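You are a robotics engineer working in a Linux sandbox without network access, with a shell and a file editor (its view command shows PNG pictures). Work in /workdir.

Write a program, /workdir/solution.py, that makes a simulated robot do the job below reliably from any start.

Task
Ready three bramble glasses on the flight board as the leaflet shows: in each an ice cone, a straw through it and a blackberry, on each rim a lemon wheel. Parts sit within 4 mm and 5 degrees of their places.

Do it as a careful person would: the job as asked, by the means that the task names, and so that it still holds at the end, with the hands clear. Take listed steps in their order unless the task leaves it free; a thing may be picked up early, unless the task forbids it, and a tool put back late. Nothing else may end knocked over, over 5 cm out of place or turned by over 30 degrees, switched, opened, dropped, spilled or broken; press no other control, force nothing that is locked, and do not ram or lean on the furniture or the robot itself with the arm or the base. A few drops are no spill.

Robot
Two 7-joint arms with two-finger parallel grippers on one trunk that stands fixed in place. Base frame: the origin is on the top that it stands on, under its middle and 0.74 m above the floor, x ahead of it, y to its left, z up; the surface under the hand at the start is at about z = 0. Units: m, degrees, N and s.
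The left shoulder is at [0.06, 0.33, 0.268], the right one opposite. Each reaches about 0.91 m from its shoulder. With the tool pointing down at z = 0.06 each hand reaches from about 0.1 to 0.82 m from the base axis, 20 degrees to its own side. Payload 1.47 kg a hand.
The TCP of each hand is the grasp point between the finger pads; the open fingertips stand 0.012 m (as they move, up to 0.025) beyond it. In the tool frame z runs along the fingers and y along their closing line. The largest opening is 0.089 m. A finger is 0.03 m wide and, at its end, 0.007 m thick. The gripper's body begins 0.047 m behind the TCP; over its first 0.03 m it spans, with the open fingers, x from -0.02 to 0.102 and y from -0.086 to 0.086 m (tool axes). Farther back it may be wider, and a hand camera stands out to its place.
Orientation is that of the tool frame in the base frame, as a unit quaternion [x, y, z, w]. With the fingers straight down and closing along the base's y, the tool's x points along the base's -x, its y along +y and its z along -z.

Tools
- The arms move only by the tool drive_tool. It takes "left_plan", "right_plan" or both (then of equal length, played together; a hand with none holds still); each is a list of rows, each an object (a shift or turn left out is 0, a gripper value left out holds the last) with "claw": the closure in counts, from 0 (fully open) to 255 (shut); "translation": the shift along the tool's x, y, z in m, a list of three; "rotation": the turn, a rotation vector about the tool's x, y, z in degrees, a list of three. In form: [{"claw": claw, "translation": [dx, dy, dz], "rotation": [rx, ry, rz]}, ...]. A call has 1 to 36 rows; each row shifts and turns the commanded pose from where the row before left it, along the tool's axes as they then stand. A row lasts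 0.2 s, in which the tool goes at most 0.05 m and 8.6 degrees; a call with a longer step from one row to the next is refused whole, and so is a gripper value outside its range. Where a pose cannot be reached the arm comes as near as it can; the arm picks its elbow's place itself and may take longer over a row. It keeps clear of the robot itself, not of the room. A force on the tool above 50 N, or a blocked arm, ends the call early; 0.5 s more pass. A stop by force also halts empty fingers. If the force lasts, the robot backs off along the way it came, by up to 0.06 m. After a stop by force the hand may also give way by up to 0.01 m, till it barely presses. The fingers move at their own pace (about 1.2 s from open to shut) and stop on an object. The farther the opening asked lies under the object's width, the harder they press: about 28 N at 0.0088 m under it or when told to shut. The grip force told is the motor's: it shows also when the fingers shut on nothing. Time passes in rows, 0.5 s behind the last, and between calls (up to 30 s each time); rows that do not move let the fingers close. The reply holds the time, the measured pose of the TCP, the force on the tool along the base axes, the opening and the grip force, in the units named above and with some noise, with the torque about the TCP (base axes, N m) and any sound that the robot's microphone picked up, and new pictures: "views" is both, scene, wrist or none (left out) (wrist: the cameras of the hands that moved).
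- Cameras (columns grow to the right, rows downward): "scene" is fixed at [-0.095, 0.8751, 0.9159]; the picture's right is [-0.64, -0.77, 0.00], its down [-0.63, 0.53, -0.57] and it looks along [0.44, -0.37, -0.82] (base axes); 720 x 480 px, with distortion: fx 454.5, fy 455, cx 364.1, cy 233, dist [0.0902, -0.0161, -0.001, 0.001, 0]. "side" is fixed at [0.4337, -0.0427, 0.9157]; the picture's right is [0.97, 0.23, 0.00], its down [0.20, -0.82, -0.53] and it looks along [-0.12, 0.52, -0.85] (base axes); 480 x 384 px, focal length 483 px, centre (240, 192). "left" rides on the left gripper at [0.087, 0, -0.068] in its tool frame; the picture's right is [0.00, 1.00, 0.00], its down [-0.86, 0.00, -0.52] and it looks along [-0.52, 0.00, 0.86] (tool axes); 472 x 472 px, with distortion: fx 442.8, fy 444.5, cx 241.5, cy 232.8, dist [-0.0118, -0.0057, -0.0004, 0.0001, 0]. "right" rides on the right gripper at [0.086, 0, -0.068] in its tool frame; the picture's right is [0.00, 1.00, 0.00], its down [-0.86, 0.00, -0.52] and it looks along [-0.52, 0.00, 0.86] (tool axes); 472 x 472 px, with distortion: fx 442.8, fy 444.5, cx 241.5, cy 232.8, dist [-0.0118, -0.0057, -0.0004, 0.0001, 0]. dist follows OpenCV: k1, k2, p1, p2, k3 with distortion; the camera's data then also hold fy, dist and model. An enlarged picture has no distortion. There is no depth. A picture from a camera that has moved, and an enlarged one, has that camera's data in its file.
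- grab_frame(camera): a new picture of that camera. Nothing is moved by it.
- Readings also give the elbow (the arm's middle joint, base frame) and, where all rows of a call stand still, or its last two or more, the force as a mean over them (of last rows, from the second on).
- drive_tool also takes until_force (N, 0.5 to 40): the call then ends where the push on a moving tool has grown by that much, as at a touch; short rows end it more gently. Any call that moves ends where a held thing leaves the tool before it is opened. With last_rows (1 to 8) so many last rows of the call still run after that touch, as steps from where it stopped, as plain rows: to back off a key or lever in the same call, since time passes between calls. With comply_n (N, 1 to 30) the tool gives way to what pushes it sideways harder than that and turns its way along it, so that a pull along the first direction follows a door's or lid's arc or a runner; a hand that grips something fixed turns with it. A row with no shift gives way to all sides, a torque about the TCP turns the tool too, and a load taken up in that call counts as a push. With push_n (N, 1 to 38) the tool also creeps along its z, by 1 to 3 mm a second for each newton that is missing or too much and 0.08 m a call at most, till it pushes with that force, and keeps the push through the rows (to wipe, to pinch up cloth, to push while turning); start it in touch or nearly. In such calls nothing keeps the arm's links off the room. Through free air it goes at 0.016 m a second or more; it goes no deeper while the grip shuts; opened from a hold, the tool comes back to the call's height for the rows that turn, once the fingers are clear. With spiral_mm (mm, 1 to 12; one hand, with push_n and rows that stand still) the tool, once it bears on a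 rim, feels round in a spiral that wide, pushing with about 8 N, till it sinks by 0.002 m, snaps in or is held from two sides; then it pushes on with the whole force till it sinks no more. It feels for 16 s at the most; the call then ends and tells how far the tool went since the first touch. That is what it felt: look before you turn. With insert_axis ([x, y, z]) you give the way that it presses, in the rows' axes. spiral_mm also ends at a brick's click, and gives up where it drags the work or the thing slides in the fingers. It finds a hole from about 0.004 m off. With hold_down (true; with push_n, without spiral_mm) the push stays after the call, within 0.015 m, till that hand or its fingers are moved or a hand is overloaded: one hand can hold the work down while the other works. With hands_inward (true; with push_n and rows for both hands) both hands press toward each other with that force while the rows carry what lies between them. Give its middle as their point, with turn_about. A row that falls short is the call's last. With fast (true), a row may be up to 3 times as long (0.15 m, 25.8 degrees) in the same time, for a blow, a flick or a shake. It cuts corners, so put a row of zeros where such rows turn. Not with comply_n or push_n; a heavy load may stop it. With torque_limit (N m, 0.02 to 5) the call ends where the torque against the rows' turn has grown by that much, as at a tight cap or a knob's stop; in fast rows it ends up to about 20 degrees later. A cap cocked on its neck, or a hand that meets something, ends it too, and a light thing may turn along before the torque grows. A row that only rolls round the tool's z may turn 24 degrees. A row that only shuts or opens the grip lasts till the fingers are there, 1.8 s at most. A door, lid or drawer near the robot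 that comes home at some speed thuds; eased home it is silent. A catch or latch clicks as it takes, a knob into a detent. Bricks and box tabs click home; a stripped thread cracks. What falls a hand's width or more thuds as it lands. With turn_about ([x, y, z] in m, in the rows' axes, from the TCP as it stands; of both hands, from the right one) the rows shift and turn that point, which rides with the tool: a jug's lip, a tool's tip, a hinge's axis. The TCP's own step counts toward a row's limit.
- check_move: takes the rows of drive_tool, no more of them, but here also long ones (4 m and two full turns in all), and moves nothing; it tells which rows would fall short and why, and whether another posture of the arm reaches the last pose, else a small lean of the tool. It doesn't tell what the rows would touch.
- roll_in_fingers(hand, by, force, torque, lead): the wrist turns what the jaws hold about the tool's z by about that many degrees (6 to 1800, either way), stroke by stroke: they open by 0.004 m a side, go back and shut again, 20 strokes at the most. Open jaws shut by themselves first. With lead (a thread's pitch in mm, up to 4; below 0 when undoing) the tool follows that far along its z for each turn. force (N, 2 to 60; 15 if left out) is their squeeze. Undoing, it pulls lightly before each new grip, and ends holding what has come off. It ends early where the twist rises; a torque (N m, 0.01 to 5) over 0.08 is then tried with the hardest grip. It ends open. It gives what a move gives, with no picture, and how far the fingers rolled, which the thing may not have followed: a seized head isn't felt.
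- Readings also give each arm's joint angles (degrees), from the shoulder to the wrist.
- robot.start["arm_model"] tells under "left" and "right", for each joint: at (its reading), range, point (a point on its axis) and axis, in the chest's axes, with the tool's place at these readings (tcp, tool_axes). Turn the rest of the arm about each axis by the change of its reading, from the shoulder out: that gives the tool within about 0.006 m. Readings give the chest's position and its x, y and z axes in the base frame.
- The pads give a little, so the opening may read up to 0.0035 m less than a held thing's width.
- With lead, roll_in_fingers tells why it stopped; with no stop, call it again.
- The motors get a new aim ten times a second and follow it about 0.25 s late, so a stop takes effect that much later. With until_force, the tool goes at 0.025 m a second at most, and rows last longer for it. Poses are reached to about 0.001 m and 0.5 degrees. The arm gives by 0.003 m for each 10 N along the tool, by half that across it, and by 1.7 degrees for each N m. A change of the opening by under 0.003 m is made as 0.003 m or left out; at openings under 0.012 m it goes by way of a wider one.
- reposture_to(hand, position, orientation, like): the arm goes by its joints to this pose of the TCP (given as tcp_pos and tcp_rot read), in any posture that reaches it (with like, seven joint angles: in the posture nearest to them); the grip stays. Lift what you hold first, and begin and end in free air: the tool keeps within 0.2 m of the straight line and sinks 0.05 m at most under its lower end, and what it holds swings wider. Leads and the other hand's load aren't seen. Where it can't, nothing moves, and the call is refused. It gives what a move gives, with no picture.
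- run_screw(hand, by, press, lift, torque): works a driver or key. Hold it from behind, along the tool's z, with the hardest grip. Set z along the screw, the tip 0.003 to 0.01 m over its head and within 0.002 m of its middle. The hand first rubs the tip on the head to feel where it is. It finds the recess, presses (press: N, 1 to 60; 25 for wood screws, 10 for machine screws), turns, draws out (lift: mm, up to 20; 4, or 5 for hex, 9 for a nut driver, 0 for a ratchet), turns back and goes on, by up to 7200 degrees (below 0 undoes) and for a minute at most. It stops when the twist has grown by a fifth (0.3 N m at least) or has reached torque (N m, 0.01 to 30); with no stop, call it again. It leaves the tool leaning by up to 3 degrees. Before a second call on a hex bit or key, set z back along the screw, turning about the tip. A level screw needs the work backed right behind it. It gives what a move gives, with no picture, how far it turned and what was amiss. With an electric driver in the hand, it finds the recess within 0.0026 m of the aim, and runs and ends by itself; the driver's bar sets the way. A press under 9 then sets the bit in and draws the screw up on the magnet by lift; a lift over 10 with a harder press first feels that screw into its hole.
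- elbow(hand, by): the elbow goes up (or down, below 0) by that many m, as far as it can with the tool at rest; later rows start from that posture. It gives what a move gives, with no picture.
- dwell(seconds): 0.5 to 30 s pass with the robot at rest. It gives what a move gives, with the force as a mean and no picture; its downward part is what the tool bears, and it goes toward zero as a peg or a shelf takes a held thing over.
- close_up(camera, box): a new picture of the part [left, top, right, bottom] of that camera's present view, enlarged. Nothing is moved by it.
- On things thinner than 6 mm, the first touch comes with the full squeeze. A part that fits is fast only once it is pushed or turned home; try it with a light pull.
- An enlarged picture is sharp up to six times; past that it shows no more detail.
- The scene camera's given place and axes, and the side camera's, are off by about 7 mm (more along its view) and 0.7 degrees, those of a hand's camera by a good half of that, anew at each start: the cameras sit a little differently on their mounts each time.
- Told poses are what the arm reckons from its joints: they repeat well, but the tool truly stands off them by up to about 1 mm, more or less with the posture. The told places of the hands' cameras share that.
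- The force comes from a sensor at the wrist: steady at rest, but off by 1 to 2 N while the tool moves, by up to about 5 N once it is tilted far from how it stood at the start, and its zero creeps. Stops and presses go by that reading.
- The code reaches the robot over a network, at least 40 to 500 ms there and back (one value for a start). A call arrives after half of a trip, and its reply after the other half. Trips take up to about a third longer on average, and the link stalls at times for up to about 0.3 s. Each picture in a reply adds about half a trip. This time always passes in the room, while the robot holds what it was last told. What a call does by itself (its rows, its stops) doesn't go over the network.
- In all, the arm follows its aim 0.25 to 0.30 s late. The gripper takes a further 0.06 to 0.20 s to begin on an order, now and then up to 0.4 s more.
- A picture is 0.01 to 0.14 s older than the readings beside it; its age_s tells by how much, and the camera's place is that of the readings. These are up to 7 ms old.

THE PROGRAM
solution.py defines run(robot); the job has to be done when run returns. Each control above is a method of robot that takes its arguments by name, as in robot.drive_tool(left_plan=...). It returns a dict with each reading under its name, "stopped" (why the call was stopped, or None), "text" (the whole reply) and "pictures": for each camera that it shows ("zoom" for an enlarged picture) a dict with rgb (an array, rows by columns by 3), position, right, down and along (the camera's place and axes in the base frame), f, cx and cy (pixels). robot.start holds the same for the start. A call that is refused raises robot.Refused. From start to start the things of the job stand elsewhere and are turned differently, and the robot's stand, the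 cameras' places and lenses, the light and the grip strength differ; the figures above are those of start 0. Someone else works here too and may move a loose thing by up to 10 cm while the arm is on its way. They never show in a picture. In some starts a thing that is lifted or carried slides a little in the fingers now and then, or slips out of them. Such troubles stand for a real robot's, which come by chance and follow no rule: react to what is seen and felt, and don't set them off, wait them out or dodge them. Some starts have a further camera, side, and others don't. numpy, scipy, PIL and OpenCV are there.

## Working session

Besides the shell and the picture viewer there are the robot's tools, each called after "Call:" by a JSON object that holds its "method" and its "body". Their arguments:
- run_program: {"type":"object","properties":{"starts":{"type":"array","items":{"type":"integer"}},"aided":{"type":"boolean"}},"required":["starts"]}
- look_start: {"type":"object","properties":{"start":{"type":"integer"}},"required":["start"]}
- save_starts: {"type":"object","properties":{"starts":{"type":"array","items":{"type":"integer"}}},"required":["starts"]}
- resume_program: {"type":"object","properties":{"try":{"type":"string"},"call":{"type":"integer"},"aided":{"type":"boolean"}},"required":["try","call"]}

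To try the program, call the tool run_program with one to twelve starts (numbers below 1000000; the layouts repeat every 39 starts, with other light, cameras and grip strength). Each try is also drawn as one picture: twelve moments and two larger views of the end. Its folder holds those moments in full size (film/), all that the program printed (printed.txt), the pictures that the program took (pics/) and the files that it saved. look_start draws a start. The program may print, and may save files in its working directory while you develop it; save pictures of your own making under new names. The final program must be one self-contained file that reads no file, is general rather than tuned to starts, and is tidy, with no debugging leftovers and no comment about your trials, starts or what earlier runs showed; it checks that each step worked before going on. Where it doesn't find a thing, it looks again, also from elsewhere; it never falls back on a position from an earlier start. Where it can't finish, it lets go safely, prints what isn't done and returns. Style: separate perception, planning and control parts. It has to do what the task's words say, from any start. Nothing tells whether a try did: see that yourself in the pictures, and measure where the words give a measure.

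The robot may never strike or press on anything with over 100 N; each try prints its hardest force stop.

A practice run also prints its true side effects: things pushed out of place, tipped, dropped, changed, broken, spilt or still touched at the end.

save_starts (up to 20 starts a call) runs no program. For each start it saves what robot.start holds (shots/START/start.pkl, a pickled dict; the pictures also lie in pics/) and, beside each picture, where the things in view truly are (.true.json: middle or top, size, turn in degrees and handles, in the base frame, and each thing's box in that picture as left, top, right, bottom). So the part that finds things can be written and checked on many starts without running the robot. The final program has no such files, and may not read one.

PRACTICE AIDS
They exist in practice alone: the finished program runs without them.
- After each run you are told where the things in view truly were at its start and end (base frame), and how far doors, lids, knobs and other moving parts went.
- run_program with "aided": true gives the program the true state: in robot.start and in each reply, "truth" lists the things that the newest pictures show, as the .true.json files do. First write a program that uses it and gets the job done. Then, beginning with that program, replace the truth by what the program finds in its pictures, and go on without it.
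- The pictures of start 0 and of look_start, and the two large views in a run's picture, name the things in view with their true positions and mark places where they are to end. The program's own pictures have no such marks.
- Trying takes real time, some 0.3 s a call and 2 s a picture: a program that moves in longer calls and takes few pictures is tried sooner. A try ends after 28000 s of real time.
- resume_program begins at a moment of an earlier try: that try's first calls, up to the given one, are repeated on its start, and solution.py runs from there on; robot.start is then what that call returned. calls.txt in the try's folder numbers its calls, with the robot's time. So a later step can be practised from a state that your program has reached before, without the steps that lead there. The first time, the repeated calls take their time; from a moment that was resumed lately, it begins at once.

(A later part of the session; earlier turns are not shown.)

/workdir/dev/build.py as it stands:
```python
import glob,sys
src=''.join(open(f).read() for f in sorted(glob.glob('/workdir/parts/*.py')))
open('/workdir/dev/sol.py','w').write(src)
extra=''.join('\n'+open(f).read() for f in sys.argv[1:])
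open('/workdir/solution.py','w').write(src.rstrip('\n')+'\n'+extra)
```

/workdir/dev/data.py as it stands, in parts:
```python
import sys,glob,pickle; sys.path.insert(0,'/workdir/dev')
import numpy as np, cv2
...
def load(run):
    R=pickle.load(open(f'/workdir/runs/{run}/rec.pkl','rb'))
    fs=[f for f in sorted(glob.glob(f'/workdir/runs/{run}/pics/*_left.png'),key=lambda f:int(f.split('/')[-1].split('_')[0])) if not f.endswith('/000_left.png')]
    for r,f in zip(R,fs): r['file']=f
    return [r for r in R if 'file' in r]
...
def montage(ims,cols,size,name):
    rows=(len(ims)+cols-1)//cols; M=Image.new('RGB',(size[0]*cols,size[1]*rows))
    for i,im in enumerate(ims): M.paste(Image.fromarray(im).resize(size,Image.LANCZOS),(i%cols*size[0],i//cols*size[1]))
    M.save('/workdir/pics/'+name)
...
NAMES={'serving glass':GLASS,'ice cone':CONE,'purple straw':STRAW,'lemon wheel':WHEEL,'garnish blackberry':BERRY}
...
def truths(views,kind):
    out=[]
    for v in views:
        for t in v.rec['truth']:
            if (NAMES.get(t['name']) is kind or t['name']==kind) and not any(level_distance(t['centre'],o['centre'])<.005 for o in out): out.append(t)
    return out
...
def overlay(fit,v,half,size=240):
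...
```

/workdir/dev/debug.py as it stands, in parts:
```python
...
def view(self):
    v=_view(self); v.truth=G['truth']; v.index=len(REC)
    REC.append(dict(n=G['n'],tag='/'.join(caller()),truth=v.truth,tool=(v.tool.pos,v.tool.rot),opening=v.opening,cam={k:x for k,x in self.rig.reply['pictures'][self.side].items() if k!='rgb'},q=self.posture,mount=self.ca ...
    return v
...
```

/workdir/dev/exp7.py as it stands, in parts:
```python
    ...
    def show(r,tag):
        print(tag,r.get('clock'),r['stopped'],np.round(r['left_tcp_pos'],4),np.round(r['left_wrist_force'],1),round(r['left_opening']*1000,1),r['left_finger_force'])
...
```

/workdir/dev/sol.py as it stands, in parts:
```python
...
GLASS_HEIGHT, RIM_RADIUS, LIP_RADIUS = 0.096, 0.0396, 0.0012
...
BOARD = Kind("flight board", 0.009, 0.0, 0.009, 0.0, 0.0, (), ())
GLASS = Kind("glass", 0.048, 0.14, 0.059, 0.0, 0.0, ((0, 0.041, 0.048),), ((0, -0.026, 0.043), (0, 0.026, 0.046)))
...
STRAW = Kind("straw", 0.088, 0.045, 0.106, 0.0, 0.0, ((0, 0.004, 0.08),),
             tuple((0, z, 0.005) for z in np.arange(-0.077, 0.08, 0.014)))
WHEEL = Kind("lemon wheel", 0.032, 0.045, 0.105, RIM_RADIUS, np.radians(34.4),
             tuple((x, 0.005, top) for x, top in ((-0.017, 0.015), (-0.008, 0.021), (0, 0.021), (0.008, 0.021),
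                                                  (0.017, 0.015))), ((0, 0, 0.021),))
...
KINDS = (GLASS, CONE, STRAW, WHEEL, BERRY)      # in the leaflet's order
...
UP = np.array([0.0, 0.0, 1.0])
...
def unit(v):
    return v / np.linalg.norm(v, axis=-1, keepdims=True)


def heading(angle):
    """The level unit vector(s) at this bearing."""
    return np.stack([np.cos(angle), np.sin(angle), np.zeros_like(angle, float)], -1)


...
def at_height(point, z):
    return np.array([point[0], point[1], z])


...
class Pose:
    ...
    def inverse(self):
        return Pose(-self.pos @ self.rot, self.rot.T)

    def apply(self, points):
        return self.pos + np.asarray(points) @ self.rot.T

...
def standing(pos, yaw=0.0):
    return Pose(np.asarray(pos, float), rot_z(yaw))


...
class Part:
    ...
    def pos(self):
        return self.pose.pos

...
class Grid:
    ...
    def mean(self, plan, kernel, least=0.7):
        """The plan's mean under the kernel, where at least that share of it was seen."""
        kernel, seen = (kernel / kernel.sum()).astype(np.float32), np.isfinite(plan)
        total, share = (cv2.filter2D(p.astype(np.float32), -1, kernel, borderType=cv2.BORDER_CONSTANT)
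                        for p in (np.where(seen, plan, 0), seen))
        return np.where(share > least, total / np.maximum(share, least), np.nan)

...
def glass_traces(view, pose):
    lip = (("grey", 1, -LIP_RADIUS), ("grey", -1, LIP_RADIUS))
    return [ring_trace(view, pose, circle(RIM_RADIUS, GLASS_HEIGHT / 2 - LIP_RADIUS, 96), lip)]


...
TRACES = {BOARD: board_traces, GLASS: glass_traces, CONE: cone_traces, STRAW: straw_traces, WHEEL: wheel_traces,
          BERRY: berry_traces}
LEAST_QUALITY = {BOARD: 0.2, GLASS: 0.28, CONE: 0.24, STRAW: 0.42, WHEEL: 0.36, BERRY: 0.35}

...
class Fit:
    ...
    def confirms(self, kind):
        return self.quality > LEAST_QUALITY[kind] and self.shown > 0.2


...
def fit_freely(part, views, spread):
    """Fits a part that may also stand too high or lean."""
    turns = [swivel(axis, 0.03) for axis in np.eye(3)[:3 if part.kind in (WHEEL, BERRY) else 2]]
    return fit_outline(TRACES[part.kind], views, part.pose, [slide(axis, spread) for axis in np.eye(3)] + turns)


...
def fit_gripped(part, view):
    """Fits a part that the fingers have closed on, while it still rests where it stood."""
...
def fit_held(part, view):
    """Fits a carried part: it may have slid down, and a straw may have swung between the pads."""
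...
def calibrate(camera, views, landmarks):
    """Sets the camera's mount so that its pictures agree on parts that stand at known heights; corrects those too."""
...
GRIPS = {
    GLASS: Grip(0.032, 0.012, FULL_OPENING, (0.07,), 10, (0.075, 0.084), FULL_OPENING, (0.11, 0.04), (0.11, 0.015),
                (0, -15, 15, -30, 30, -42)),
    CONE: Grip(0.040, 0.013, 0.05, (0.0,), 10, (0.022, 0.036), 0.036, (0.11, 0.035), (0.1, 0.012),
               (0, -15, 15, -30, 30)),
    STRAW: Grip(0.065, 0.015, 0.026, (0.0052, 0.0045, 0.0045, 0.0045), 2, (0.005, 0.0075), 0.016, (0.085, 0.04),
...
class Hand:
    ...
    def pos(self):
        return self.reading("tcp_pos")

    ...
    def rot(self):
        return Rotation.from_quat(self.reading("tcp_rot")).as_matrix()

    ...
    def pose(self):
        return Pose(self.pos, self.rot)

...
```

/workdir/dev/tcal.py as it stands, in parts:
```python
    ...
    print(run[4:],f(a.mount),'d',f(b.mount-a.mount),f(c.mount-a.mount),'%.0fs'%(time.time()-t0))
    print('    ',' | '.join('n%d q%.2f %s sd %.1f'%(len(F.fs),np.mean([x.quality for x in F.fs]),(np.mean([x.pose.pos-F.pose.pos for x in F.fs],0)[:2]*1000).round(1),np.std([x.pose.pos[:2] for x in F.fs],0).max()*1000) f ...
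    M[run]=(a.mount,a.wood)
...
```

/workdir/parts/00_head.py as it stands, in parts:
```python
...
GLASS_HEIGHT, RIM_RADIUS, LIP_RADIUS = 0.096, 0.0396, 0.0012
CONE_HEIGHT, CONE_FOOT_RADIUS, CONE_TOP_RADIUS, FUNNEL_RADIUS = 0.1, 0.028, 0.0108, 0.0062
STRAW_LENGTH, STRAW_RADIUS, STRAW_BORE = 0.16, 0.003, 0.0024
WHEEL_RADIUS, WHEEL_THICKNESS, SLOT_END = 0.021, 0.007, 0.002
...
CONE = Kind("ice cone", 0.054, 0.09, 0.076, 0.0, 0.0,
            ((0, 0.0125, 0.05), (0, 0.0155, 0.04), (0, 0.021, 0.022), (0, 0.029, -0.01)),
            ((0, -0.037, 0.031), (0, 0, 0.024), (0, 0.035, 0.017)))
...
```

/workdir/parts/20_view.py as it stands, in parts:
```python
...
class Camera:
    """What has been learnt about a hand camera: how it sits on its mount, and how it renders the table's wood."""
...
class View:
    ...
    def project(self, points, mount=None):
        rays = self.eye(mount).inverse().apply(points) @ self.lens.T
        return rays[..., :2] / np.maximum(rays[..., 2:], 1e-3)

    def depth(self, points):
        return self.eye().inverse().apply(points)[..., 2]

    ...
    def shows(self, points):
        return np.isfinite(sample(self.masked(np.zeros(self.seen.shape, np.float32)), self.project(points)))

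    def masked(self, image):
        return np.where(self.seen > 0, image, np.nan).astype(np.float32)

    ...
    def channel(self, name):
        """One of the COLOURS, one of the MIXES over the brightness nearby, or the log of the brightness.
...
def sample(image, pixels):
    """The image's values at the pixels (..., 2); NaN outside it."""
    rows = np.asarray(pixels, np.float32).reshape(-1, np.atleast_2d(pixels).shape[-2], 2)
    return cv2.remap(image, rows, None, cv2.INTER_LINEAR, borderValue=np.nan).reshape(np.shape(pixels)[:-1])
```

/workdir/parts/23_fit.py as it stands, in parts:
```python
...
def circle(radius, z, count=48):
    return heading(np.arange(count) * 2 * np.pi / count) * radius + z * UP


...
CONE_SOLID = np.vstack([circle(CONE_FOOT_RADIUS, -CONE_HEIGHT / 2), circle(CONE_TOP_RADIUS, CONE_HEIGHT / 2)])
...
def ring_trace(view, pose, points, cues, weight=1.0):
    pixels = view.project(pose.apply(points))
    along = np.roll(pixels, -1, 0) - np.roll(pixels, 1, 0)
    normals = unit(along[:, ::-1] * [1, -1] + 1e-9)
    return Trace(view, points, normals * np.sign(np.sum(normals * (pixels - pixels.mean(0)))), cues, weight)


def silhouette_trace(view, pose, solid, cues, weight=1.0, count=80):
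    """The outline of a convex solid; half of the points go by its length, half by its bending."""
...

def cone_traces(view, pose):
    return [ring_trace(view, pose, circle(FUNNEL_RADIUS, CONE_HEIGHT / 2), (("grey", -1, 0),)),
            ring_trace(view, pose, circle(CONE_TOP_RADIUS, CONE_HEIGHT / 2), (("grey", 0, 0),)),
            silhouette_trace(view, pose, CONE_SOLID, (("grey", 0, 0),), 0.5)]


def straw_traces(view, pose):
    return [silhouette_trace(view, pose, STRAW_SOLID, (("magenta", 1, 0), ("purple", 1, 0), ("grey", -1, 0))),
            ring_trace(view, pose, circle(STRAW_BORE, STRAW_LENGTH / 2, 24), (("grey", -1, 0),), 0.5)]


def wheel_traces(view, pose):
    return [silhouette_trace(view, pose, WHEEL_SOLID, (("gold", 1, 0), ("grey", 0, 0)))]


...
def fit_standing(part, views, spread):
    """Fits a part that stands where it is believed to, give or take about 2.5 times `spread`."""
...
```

View /workdir/pics/m1.png

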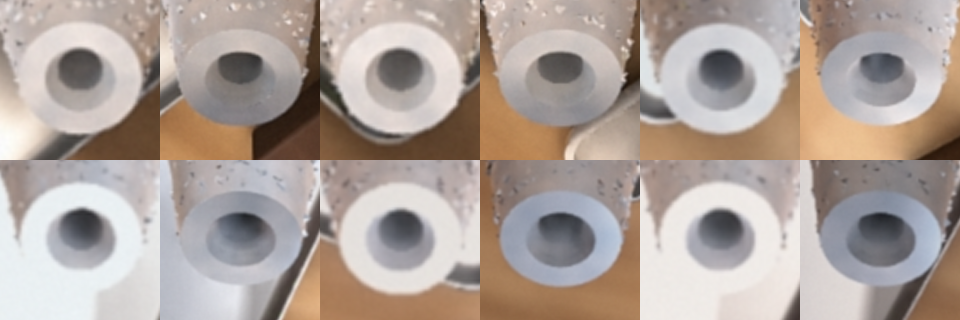

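```bash
cd /workdir && cat > dev/ed.py <<'E'
def sub(path,a,b,n=1):
    path='/workdir/'+path; s=open(path).read(); assert s.count(a)>=1,(path,a); open(path,'w').write(s.replace(a,b,n))
def between(path,a,b,new):
    path='/workdir/'+path; s=open(path).read(); i=s.index(a); j=s.index(b,i+1) if b else len(s); open(path,'w').write(s[:i]+new+s[j:])
E
python3 - <<'E'
import sys; sys.path.insert(0,'/workdir/dev')
from ed import *
sub('parts/00_head.py','''CONE_HEIGHT, CONE_FOOT_RADIUS, CONE_TOP_RADIUS, FUNNEL_RADIUS = 0.1, 0.028, 0.0108, 0.0062
''','''CONE_HEIGHT, CONE_FOOT_RADIUS, CONE_TOP_RADIUS = 0.1, 0.028, 0.0108
FUNNEL_RADIUS, FUNNEL_DEPTH, CONE_BORE = 0.0062, 0.005, 0.004
''')
between('parts/23_fit.py','def cone_traces','def straw_traces','''def cone_traces(view, pose):
    """The dark bore, as far as the funnel's lip leaves it in sight; in glare the lip and the top's edge do not show."""
    top, eye = CONE_HEIGHT / 2, pose.inverse().apply(view.eye().pos)
    mouth = circle(CONE_BORE, top) + at_height(eye, 0) * FUNNEL_DEPTH / max(eye[2] - top + FUNNEL_DEPTH, 0.02)
    mouth[:, :2] *= np.minimum(1, FUNNEL_RADIUS / np.linalg.norm(mouth[:, :2], axis=1, keepdims=True))
    traces = [ring_trace(view, pose, mouth, (("grey", -1, 0),)),
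              silhouette_trace(view, pose, CONE_SOLID, (("grey", 0, 0),), 0.4)]
    if not view.glares(pose.apply(circle(CONE_TOP_RADIUS - 0.002, top))):
        traces += [ring_trace(view, pose, circle(FUNNEL_RADIUS, top), (("grey", -1, 0),), 0.6),
                   ring_trace(view, pose, circle(CONE_TOP_RADIUS, top), (("grey", 0, 0),), 0.8)]
    return traces


''')
sub('parts/20_view.py','''    def masked(self, image):''','''    def glares(self, points):
        """Whether the picture is overexposed at half of the points or more."""
        return np.mean(sample(self.channel("light"), self.project(points)) > np.log(258)) >= 0.5

    def masked(self, image):''')
E
python3 dev/build.py dev/debug.py; cat > dev/tcone.py <<'E'
from data import *
for run in sys.argv[1:]:
    R=load(run); cam=Camera(); cam.mount=R[-1]['mount']; cam.wood=R[-1]['wood']
    V=[view(r,cam) for r in R if 'sweep' in r['tag'] or 'look_twice' in r['tag']][:34]
    T=truths(V,CONE); Q=[];E=[];F=[]; rng=np.random.default_rng(0)
    for t in T:
      for v in V:
        top=np.array(t['centre'])+.05*UP
        if v.shows(circle(.012,0)+top).all() and v.depth(top)<.4:
            f=fit_standing(Part(CONE,standing(t['centre']+np.r_[rng.normal(0,.003,2),0])),[v],.003); Q.append(f.quality); E.append((f.pose.pos-t['centre'])[:2]*1000)
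            f=fit_standing(Part(CONE,standing(t['centre']+.03*heading(rng.uniform(0,7)))),[v],.003); F.append(f.quality)
    if not Q: continue
    E=np.array(E); print(run,len(Q),'q',np.percentile(Q,[0,20,50,100]),'false',np.percentile(F,[50,90,100]),'err',np.percentile(np.linalg.norm(E-np.median(E,0),axis=1),[50,90,100]))
E
python3 dev/tcone.py 038_start1 038_start2 038_start5 038_start8
```

```text
038_start1 17 q [0.21 0.38 0.4  0.46] false [0.12 0.18 0.28] err [0.53 0.78 1.07]
038_start2 17 q [0.35 0.39 0.45 0.61] false [0.11 0.15 0.16] err [0.39 0.8  1.2 ]
038_start5 26 q [0.02 0.12 0.43 0.59] false [0.12 0.16 0.23] err [ 0.52  7.83 10.87]
038_start8 17 q [0.39 0.43 0.49 0.57] false [0.1  0.14 0.17] err [0.51 0.94 1.29]
```

```bash
cd /workdir && grep -B9 -A3 "does not go" runs/038_start8/log.txt | cut -c1-150; grep -hE "spiral" -B1 runs/038_*/log.txt | cut -c1-90 | grep -v "^--"; grep -B3 -A6 "SETBACK in take" runs/038_start5/log.txt | cut -c1-150; grep -h "closed.*t=" runs/038*/log.txt
```

```text
 112   feel False [-0.3 -0.2 -0. ] [0.4 0.1 0. ] lean 0
 113   closed 81.3 mm 28.1 N lean 0
 114   v45 take gripped glass q 0.61 sh 0.24 moved [-0.6 -0.8 -0. ] tilt 0.0 ERR [-2.1 -0.1 -0. ] tilt 0
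 116   v46 sight_held held glass q 0.60 sh 0.24 moved [-0.1 -0.3  0.2] tilt 0.2 ERR [-2.6 -0.4  0.1] tilt 0
 119   v47 sight_held held glass q 0.60 sh 0.24 moved [0.3 0.4 0.6] tilt 0.3 ERR [-1.5  0.8  0.8] tilt 0
 119   v47 sight_base standing flight board q 0.32 sh 0.31 moved [ 0.7 -1.   0. ] tilt 0.0 ERR [-0.6 -1.2  0. ] tilt 0 yaw -0
 123   v48 sight_held held glass q 0.61 sh 0.24 moved [-0.2 -0.3 -1.7] tilt 0.1 ERR [-2.6  1.  -1.3] tilt 0
 127   feel True [ 0.1 -0.4 12.1] [ 0.1  0.3 -3.2] lean 0
 128   spiral [298.8 195.7 100. ]
 129   SETBACK in put Setback a glass does not go into its place
 132   v49 sight_held held glass q 0.57 sh 0.24 moved [0.1 0.4 1.8] tilt 0.2 ERR [-1.7  1.2 -0.4] tilt 2
 136   feel True [-0.2 -0.1  2.9] [ 0.3  0.2 -2.9] lean -0
 145   v50 take standing glass q 0.65 sh 1.00 moved [-1.  -1.8  0. ] tilt 0.0 ERR [-1.7  0.2  0. ] tilt 0
  98   feel True [ 0.1 -0.6 12.6] [-0.1 -0.4 -3.6] lean 0
  99   spiral [332.3 136.3  93.9]
 133   feel True [-0.3  0.2 12.9] [ 0.1 -0.6 -3.9] lean -0
 134   spiral [333.3  22.8  95.5]
 168   feel True [ 0.2 -0.4 12.4] [ 0.  -0.2 -2.9] lean -0
 169   spiral [337.1 -84.5  94.6]
  91   feel True [ 0.8  0.3 12.8] [-0.9  0.2 -3. ] lean -0
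  92   spiral [334.4 129.   96.7]
 151   feel True [-0.2 -0.  11.7] [-0.6  0.2 -3.5] lean -0
 152   spiral [331.4  31.   96.3]
 187   feel True [ 0.1  0.  12.3] [-0.5  0.  -2.7] lean -31
 188   spiral [319.7 -87.  104.6]
 127   feel True [ 0.1 -0.4 12.1] [ 0.1  0.3 -3.2] lean 0
 128   spiral [298.8 195.7 100. ]
 168   feel True [ 0.1  0.3 12.6] [ 0.1  0.  -3.4] lean -0
 169   spiral [301.7 193.4  95. ]
  95 == glass 0 t=168
 102   v34 take standing glass q 0.73 sh 1.00 moved [-0.1 -2.1  0. ] tilt 0.0 ERR [ 0.  -2.1  0. ] tilt 0
 106   v35 take standing glass q 0.02 sh 0.78 UNCONFIRMED moved [-0.9  0.5  0. ] tilt 0.0 ERR [-47.9  86.4   0. ] tilt 0
 106   SETBACK in take Missing a glass is not where it was
 114   v37 take_stock standing glass q 0.72 sh 1.00 moved [-0. -0.  0.] tilt 0.0 ERR [ 0.2 -0.7  0. ] tilt 0
 119   v39 take_stock standing glass q 0.64 sh 1.00 moved [ 0.1 -0.1  0. ] tilt 0.0 ERR [ 1.4 -0.3  0. ] tilt 0
 119 stock glass [[198.0, 119.0, 48.0], [425.0, 431.0, 48.0]]
 127   v40 take standing glass q 0.65 sh 1.00 moved [-0.7 -1.1  0. ] tilt 0.0 ERR [-0.5 -1.8  0. ] tilt 0
 131   v41 take standing glass q 0.36 sh 1.00 moved [-0.1  0.1  0. ] tilt 0.0 ERR [-0.6 -1.7  0. ] tilt 0
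 135   feel False [-0.4  0.  -0.6] [-0.3  0.4  0.8] lean -0
--
 257 == ice cone -1 t=392
 264   v68 take standing ice cone q 0.25 sh 1.00 moved [-0.4  1.   0. ] tilt 0.0 ERR [0.4 1.1 0. ] tilt 0
 268   v69 take standing ice cone q 0.23 sh 1.00 UNCONFIRMED moved [ 0.5 -0.1  0. ] tilt 0.0 ERR [0.9 0.9 0. ] tilt 0
 268   SETBACK in take Missing a ice cone is not where it was
 274   v71 take_stock standing ice cone q 0.36 sh 1.00 moved [-0. -0.  0.] tilt 0.0 ERR [0.8 0.6 0. ] tilt 0
 274   v71 take_stock standing ice cone q 0.26 sh 0.52 moved [-1.  -0.1  0. ] tilt 0.0 ERR [-11.5 152.9   0. ] tilt 0
 274 stock ice cone [[479.0, -231.0, 54.0]]
 281   v72 take standing ice cone q 0.29 sh 1.00 moved [-0.6 -0.1  0. ] tilt 0.0 ERR [0.3 0.5 0. ] tilt 0
 285   v73 take standing ice cone q 0.32 sh 1.00 moved [ 0.3 -0.1  0. ] tilt 0.0 ERR [0.5 0.4 0. ] tilt 0
 289   feel False [ 0.2  0.2 -1.3] [-0.4 -0.5  0.2] lean -15
 513   closed 23.0 mm 1.0 N lean -0 t=743
 561   closed 23.0 mm 0.9 N lean -0 t=811
 614   closed 22.6 mm 1.3 N lean -0 t=888
 530   closed 22.8 mm 0.7 N lean 0 t=655
 584   closed 22.1 mm 0.7 N lean 0 t=720
 631   closed 22.4 mm 1.2 N lean -0 t=771
 557   closed 22.4 mm 0.7 N lean 15 t=769
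 596   closed 22.8 mm 0.5 N lean -0 t=812
 633   closed 23.1 mm 0.9 N lean -0 t=853
 389   closed 22.8 mm 1.2 N lean 0 t=482
 426   closed 23.2 mm 1.2 N lean -0 t=518
 473   closed 22.8 mm 1.4 N lean 0 t=569
```

```bash
cd /workdir && cat > dev/t.py <<'E'
from data import *
for run in sys.argv[1:]:
    R=load(run); print(run,np.round(R[-1]['mount']*1000,1))
    for r in R:
        F=r['fits']
        if len(F)==2 and F[1][1]=='flight board':
            tool=Pose(*r['tool']); g=Pose(*F[0][3]); b=Pose(*F[1][3])
            tg=min([t for t in r['truth'] if t['name']=='serving glass'],key=lambda t:np.linalg.norm(t['centre']-g.pos)); tb=[t for t in r['truth'] if t['name']=='flight board'][0]
            eg=(g.pos-tg['centre'])@tool.rot; eb=(b.pos-tb['centre'])@tool.rot
            print('  glass in tool',tool.inverse().apply(g.pos)*1000,'rim',tool.inverse().apply(g.apply(.048*UP))*1000,'err',eg*1000,'board',eb[:2]*1000,'diff',(eg-eb)[:2]*1000)
E
python3 dev/t.py 038_start1 038_start2 038_start5 038_start8
```

```text
038_start1 [-0.9  2.  -1.2 -2.8  4.7 -7.7]
  glass in tool [-7.21 -0.64 34.31] rim [  5.3   -0.67 -12.03] err [-0.42 -2.11 -0.93] board [ 0.17 -1.17] diff [-0.59 -0.94]
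  glass in tool [ 7.14 -1.46 35.7 ] rim [ -5.24  -1.56 -10.67] err [-2.31 -1.29  0.03] board [-0.44 -1.28] diff [-1.87 -0.01]
  glass in tool [ 0.07 -1.29 36.15] rim [ -0.08  -1.04 -11.85] err [-3.05 -1.36  0.46] board [-2.46 -1.48] diff [-0.59  0.12]
038_start2 [ 0.6 -0.3 -4.8  2.9 -3.5 -1.6]
  glass in tool [-0.27 -0.64 34.2 ] rim [ -0.55  -0.55 -13.8 ] err [-2.33 -1.09 -1.09] board [-0.11 -0.83] diff [-2.22 -0.26]
  glass in tool [-0.49  0.33 35.81] rim [ -0.4    0.3  -12.18] err [-2.52  0.4  -0.48] board [0.24 0.08] diff [-2.76  0.32]
  glass in tool [ 0.07  0.11 35.65] rim [  0.21   0.11 -12.35] err [-3.22  0.29  0.02] board [-0.65 -0.77] diff [-2.57  1.06]
038_start5 [ 1.4  2.   0.9 -2.2  1.8 -5.2]
  glass in tool [-0.47  0.45 36.38] rim [ -0.4    0.38 -11.62] err [-2.23  0.47 -0.92] board [-0.    0.27] diff [-2.23  0.21]
  glass in tool [-0.89 -0.01 36.25] rim [ -0.88   0.2  -11.75] err [-3.27  0.97 -0.25] board [0.67 0.49] diff [-3.94  0.48]
  glass in tool [-18.25   0.7   35.71] rim [ 5.98  0.44 -5.73] err [-0.45  1.19 -1.61] board [ 1.91 -0.99] diff [-2.36  2.18]
038_start8 [ 3.2 -5.7 -2.5  6.7  0.7 -3.5]
  glass in tool [-0.31  0.65 35.64] rim [ -0.33   0.56 -12.36] err [-1.7   0.26 -0.76] board [0.18 1.37] diff [-1.89 -1.12]
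  glass in tool [-0.66  0.52 36.65] rim [ -0.58   0.41 -11.35] err [-2.03  1.07  0.45] board [0.87 0.76] diff [-2.89  0.31]
  glass in tool [-16.8   -1.94  33.4 ] rim [ 7.23 -2.04 -8.15] err [-0.93 -1.59  1.01] board [ 0.06 -0.44] diff [-0.99 -1.14]
  glass in tool [-0.48 -0.73 34.53] rim [ -0.48  -0.73 -13.47] err [-1.62 -0.11 -1.47] board [ 0.7  -0.36] diff [-2.31  0.25]
```

```bash
cd /workdir && cat > dev/terr.py <<'E'
from data import *
from collections import defaultdict
K={k.name:k for k in KINDS+(BOARD,)}; NAMES['flight board']=BOARD
D=defaultdict(list)
for pat in sys.argv[1:]:
  for run in sorted(glob.glob('/workdir/runs/'+pat+'*')):
    R=pickle.load(open(run+'/rec.pkl','rb'))
    for r in R:
        tool=Pose(*r['tool']); f=unit(at_height(tool.rot[:,0],0)); ax=np.array([f,np.cross(f,UP),UP])
        for name,kn,a,b,q in r['fits']:
            k=K[kn]; c=[t for t in r['truth'] if NAMES.get(t['name']) is k]
            if not c: continue
            t=min(c,key=lambda t:np.linalg.norm(t['centre']-b[0])); e=(b[0]-t['centre'])@ax.T*1000
            if np.linalg.norm(e)>12: continue
            tag=r['tag'].split('/')[0]
            if tag=='look_at': tag='look'
            if tag=='take' and name=='fit_standing': tag+=' far' if tool.pos[2]-b[0][2]-GRIPS[k].height>.07 else ' near'
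            D[kn,name[4:],tag].append([*e,q,q>LEAST_QUALITY[k]])
for key in sorted(D):
    a=np.array(D[key]); ok=a[:,4]>0
    if ok.sum()>1: print(' '.join(key).ljust(34),len(a),'ok %.2f'%ok.mean(),'mean',a[ok,:3].mean(0).round(1),'sd',a[ok,:3].std(0).round(1),'q',np.percentile(a[:,3],[5,50]).round(2))
E
python3 dev/terr.py 038
```

```text
blackberry gripped take            12 ok 0.92 mean [ 0.  -0.1  0. ] sd [1.2 1.  0. ] q [0.3  0.43]
blackberry held put                24 ok 1.00 mean [ 0.1 -0.3  0.9] sd [1.1 1.4 1.3] q [0.39 0.49]
blackberry held take               12 ok 1.00 mean [0.2 0.1 0.2] sd [1.3 1.1 0.8] q [0.41 0.46]
blackberry standing look           12 ok 1.00 mean [-0.  -1.1  0. ] sd [1.  1.1 0. ] q [0.57 0.63]
blackberry standing put            8 ok 1.00 mean [ 1.1 -0.4  1.3] sd [1.7 0.9 2.8] q [0.47 0.6 ]
blackberry standing take far       12 ok 1.00 mean [0.  0.1 0. ] sd [1.1 0.8 0. ] q [0.48 0.53]
blackberry standing take near      12 ok 1.00 mean [0.1 0.1 0. ] sd [1.4 0.7 0. ] q [0.44 0.47]
flight board standing put          13 ok 1.00 mean [ 0.1 -0.3  0. ] sd [1.  0.8 0. ] q [0.27 0.38]
glass gripped take                 13 ok 1.00 mean [-1.8 -0.1 -0. ] sd [0.9 0.8 0. ] q [0.44 0.61]
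glass held put                     26 ok 0.92 mean [-2.1 -0.1  0.4] sd [0.7 1.  0.7] q [0.18 0.6 ]
glass held take                    13 ok 1.00 mean [-1.9 -0.1 -0.2] sd [0.8 0.9 1. ] q [0.44 0.58]
glass standing look                14 ok 1.00 mean [-0.3 -0.2  0. ] sd [0.9 0.6 0. ] q [0.62 0.67]
glass standing put                 45 ok 1.00 mean [-1.3 -0.1  0. ] sd [0.8 0.8 0. ] q [0.53 0.63]
glass standing take far            14 ok 1.00 mean [-1.1 -0.   0. ] sd [0.7 0.7 0. ] q [0.58 0.65]
glass standing take near           13 ok 1.00 mean [-1.3  0.   0. ] sd [0.6 0.7 0. ] q [0.33 0.46]
ice cone gripped take              9 ok 1.00 mean [-1. -0. -0.] sd [1.3 0.7 0. ] q [0.3  0.41]
ice cone held put                  18 ok 0.94 mean [-1.  -0.2  0.1] sd [1.2 0.9 0.7] q [0.27 0.33]
ice cone held take                 9 ok 1.00 mean [-1.1 -0.1 -0.1] sd [1.2 0.7 0.5] q [0.34 0.44]
ice cone standing look             14 ok 0.71 mean [-0.1  0.   0. ] sd [0.8 1.1 0. ] q [0.2  0.28]
ice cone standing put              18 ok 1.00 mean [-0.8 -0.2  0. ] sd [1.  0.9 0. ] q [0.29 0.43]
ice cone standing take far         10 ok 1.00 mean [-0.9 -0.2  0. ] sd [1.  0.7 0. ] q [0.27 0.4 ]
ice cone standing take near        10 ok 0.90 mean [-1. -0.  0.] sd [1.3 0.7 0. ] q [0.24 0.35]
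lemon wheel gripped take           12 ok 0.92 mean [-0.8 -0.1 -0. ] sd [0.9 0.7 0. ] q [0.35 0.45]
lemon wheel held put               24 ok 0.33 mean [-0.9  0.4 -0.2] sd [0.9 1.  1.9] q [0.1  0.31]
lemon wheel held take              12 ok 1.00 mean [-0.7 -0.  -0.5] sd [1.1 0.5 0.4] q [0.38 0.45]
lemon wheel standing look          12 ok 1.00 mean [-0.  -0.3  0. ] sd [1.  0.7 0. ] q [0.4  0.44]
lemon wheel standing put           12 ok 0.42 mean [-0.8  0.8  0. ] sd [0.7 0.7 0. ] q [0.15 0.33]
lemon wheel standing take far      12 ok 1.00 mean [-0.5 -0.3  0. ] sd [0.9 0.6 0. ] q [0.45 0.53]
lemon wheel standing take near     12 ok 1.00 mean [-0.6 -0.3  0. ] sd [0.9 0.6 0. ] q [0.45 0.5 ]
straw gripped take                 9 ok 0.67 mean [-6.4  0.1  0.1] sd [1.8 0.9 0.1] q [0.25 0.46]
straw held put                     18 ok 1.00 mean [-1.5 -0.  -1.6] sd [1.5 0.9 1.9] q [0.52 0.64]
straw held take                    9 ok 1.00 mean [-2.7  0.  -1. ] sd [2.4 1.  0.6] q [0.54 0.63]
straw standing look                12 ok 1.00 mean [-3.   0.2  0.1] sd [1.6 1.5 0. ] q [0.53 0.62]
straw standing put                 9 ok 1.00 mean [-1.2  0.1  0. ] sd [2.8 0.9 0. ] q [0.43 0.45]
straw standing take far            9 ok 1.00 mean [-3.1  0.1  0.1] sd [3.7 1.  0. ] q [0.62 0.67]
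straw standing take near           9 ok 1.00 mean [-3.8  0.   0.1] sd [4.4 1.  0.1] q [0.59 0.64]
```

```bash
cd /workdir && python3 - <<'E'
import sys; sys.path.insert(0,'/workdir/dev')
from ed import *
sub('parts/23_fit.py','GLASS_HEIGHT / 2 - LIP_RADIUS, 96)','GLASS_HEIGHT / 2 - LIP_RADIUS / 2, 96)')
sub('parts/23_fit.py','CONE: 0.24','CONE: 0.26')
E
python3 dev/build.py dev/debug.py; cat > dev/tcalx.py <<'E'
from data import *
from collections import defaultdict
import sol
K={k.name:k for k in KINDS+(BOARD,)}; NAMES['flight board']=BOARD
D=defaultdict(list)
for pat in sys.argv[1:]:
  for run in sorted(glob.glob('/workdir/runs/'+pat+'*')):
    R=load(run.split('/')[-1]); cam=Camera(); cam.wood=R[-1]['wood']
    n=max(i for i,r in enumerate(R) if 'look_round_board' in r['tag'] and i<30)+1
    V=[view(r,cam) for r in R[:n]]
    b=truths(V,'flight board')[0]
    calibrate(cam,V,[Part(BOARD,standing(b['centre'],np.radians(b['yaw'])))]+[Part(GLASS,standing(t['centre'])) for t in truths(V,GLASS)])
    print(run[-10:],np.round(R[-1]['mount']*1000,1),np.round(cam.mount*1000,1))
    for r in R:
        tool=Pose(*r['tool']); f=unit(at_height(tool.rot[:,0],0)); ax=np.array([f,np.cross(f,UP),UP])
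        for name,kn,a,b,q in r['fits']:
            k=K[kn]; c=[t for t in r['truth'] if NAMES.get(t['name']) is k]; tag=r['tag'].split('/')[0]
            if not c or tag=='look_at' or name=='fit_held' or k is STRAW: continue
            v=view(r,cam); p=Part(k,Pose(*a))
            fit=fit_gripped(p,v) if name=='fit_gripped' else fit_standing(p,[v],.002)
            t=min(c,key=lambda t:np.linalg.norm(t['centre']-b[0])); e=(fit.pose.pos-t['centre'])@ax.T*1000
            if np.linalg.norm(e)>12: continue
            if tag=='take' and name=='fit_standing': tag+=' far' if tool.pos[2]-b[0][2]-GRIPS[k].height>.07 else ' near'
            D[kn,name[4:],tag].append([*e,fit.quality,fit.confirms(k)])
for key in sorted(D):
    a=np.array(D[key]); ok=a[:,4]>0
    if ok.sum()>1: print(' '.join(key).ljust(34),len(a),'ok %.2f'%ok.mean(),'mean',a[ok,:2].mean(0).round(1),'sd',a[ok,:2].std(0).round(1),'q',np.percentile(a[:,3],[5,50]).round(2))
E
python3 dev/tcalx.py 038
```

```text
038_start1 [-0.9  2.  -1.2 -2.8  4.7 -7.7] [-0.7  2.2 -1.5 -2.2  4.5 -7.6]
038_start2 [ 0.6 -0.3 -4.8  2.9 -3.5 -1.6] [ 0.6 -0.3 -5.2  3.  -3.  -1.5]
038_start5 [ 1.4  2.   0.9 -2.2  1.8 -5.2] [ 1.4  2.   0.7 -2.   2.  -5.3]
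038_start8 [ 3.2 -5.7 -2.5  6.7  0.7 -3.5] [ 3.2 -5.8 -2.8  6.4  0.9 -3.3]
blackberry gripped take            12 ok 0.83 mean [-0.3 -0.1] sd [1.3 1. ] q [0.3  0.42]
blackberry standing put            8 ok 1.00 mean [ 1.  -0.5] sd [1.7 0.9] q [0.48 0.6 ]
blackberry standing take far       12 ok 1.00 mean [-0.   0.1] sd [1.1 0.8] q [0.53 0.54]
blackberry standing take near      12 ok 1.00 mean [-0.1  0.1] sd [1.4 0.7] q [0.45 0.48]
flight board standing put          13 ok 0.85 mean [ 0.  -0.2] sd [0.5 0.8] q [0.16 0.24]
glass gripped take                 13 ok 1.00 mean [-1.5 -0.1] sd [0.8 0.8] q [0.44 0.61]
glass standing put                 45 ok 1.00 mean [-1.1 -0.1] sd [0.8 0.8] q [0.4  0.58]
glass standing take far            14 ok 1.00 mean [-1. -0.] sd [0.7 0.7] q [0.58 0.65]
glass standing take near           13 ok 1.00 mean [-1.2  0. ] sd [0.6 0.7] q [0.38 0.49]
ice cone gripped take              9 ok 1.00 mean [-1.4 -0. ] sd [1.4 0.7] q [0.41 0.45]
ice cone standing put              18 ok 0.89 mean [-0.9 -0.3] sd [1.  0.8] q [0.37 0.44]
ice cone standing take far         10 ok 1.00 mean [-1.  -0.1] sd [1.1 0.6] q [0.34 0.46]
ice cone standing take near        10 ok 1.00 mean [-1.1 -0.1] sd [1.3 0.7] q [0.36 0.46]
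lemon wheel gripped take           12 ok 0.92 mean [-0.9 -0. ] sd [0.9 0.7] q [0.36 0.46]
lemon wheel standing put           12 ok 0.42 mean [-0.9  0.8] sd [0.8 0.7] q [0.16 0.34]
lemon wheel standing take far      12 ok 1.00 mean [-0.5 -0.3] sd [0.9 0.7] q [0.46 0.53]
lemon wheel standing take near     12 ok 1.00 mean [-0.8 -0.3] sd [0.9 0.6] q [0.45 0.51]
```

```bash
cd /workdir && cat > dev/t.py <<'E'
from data import *
import sol
K={k.name:k for k in KINDS+(BOARD,)}; NAMES['flight board']=BOARD
bt=sol.TRACES[BOARD]
out={}
for run in ('038_start1','038_start2','038_start5','038_start8'):
    R=load(run); cam=Camera(); cam.wood=R[-1]['wood']; cam.mount=R[-1]['mount']
    M=[]
    for r in R:
        for name,kn,a,b,q in r['fits']:
            k=K[kn]
            if name!='fit_standing' or k not in (GLASS,CONE,WHEEL) or r['tag'].split('/')[0] not in('take','look_at'): continue
            t=min([t for t in r['truth'] if NAMES.get(t['name']) is k],key=lambda t:np.linalg.norm(t['centre']-b[0]))
            f=fit_standing(Part(k,Pose(*b)),[view(r,cam)],.001)
            if f.confirms(k) and f.shown>.8 and np.linalg.norm(f.pose.pos-t['centre'])<.005: M.append((Pose(np.array(t['centre']),f.pose.rot),f.matches))
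    def res(x): return np.concatenate([x[:3]/.005,x[3:6]/.008,x[6:]/.001]+[((t.view.project(p.apply(t.points)+[*x[6:],0],x[:6])-px)*t.normals).sum(1)*np.sqrt(w) for p,m in M for t,px,w in m])
    x=least_squares(res,np.r_[cam.mount,0,0],loss='soft_l1',x_scale=.003).x; print(run,'true',np.round(x*1000,1))
    n=max(i for i,r in enumerate(R) if 'look_round_board' in r['tag'] and i<30)+1
    for label in ('all','glasses','board','seats+glasses'):
        c=Camera(); c.wood=cam.wood; c.mount=cam.mount.copy(); V=[view(r,c) for r in R[:n]]; b=truths(V,'flight board')[0]
        B=[Part(BOARD,standing(b['centre'],np.radians(b['yaw'])))]; Gs=[Part(GLASS,standing(t['centre'])) for t in truths(V,GLASS)]
        sol.TRACES[BOARD]=(lambda v,p:bt(v,p)[:3]) if 'seats' in label else bt
        calibrate(c,V,Gs if label=='glasses' else B if label=='board' else B+Gs); out.setdefault(label,[]).append((c.mount-x[:6])*1000)
for k,v in out.items(): print(k,np.mean(v,0).round(1),np.std(v,0).round(1))
E
python3 dev/t.py
```

```text
038_start1 true [ 1.2  2.9 -0.8 -1.1 -0.8 -4.2 -0.5 -0.1]
038_start2 true [ 1.6 -0.5 -4.1  2.2 -6.7 -4.9 -0.1  1.2]
038_start5 true [ 2.7  2.   0.9 -2.1 -0.8 -8.2  1.2  0.1]
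038_start8 true [ 4.  -5.9 -2.6  5.8 -1.  -3.6 -0.8 -0.4]
all [-1.2  0.  -0.6  0.3  3.4  0.9] [0.4 0.3 0.5 0.6 1.4 2.6]
glasses [-0.2 -1.4 -0.7 -2.9  1.  -0.3] [1.5 2.3 0.8 5.2 4.2 3.2]
board [-1.3  0.2  0.3  0.8  2.4  0.3] [0.4 0.5 0.4 1.5 1.5 2.3]
seats+glasses [-0.9  0.2 -0.   0.7  1.9  1. ] [0.6 0.5 0.5 0.8 1.9 3.1]
```

```bash
cd /workdir && cat > dev/tshow.py <<'E'
from data import *
K={k.name:k for k in KINDS+(BOARD,)}
# usage: kind fitname tag half count runs...
kn,fn,tag,half,count=sys.argv[1:6]; ims=[]
for run in sys.argv[6:]:
    R=load(run); cam=Camera(); cam.wood=R[-1]['wood']; cam.mount=R[-1]['mount']; n=0
    for i,r in enumerate(R):
        for name,k,a,b,q in r['fits']:
            if kn in k and name=='fit_'+fn and r['tag'].startswith(tag) and n<int(count):
                v=view(r,cam); p=Part(K[k],Pose(*a)); n+=1
                f={'held':lambda:fit_held(p,v),'gripped':lambda:fit_gripped(p,v),'standing':lambda:fit_standing(p,[v],.002),'freely':lambda:fit_freely(p,[v],.002)}[fn]()
                im=overlay(f,v,float(half),200); cv2.putText(im,'%d q%.2f'%(i,f.quality),(2,14),0,.5,(255,0,0),1); ims.append(im)
montage(ims,6,(200,200),'m1.png')
E
python3 dev/tshow.py wheel held put .035 3 038_start1 038_start2 038_start5 038_start8; cp pics/m1.png pics/m2.png;  python3 dev/tshow.py wheel standing put .035 3 038_start1 038_start2 038_start5 038_start8; python3 -c "
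from PIL import Image
a,b=Image.open('pics/m2.png'),Image.open('pics/m1.png'); M=Image.new('RGB',(1200,800)); M.paste(a,(0,0)); M.paste(b,(0,400)); M.save('pics/m1.png')"
```

```text
(no output)
```

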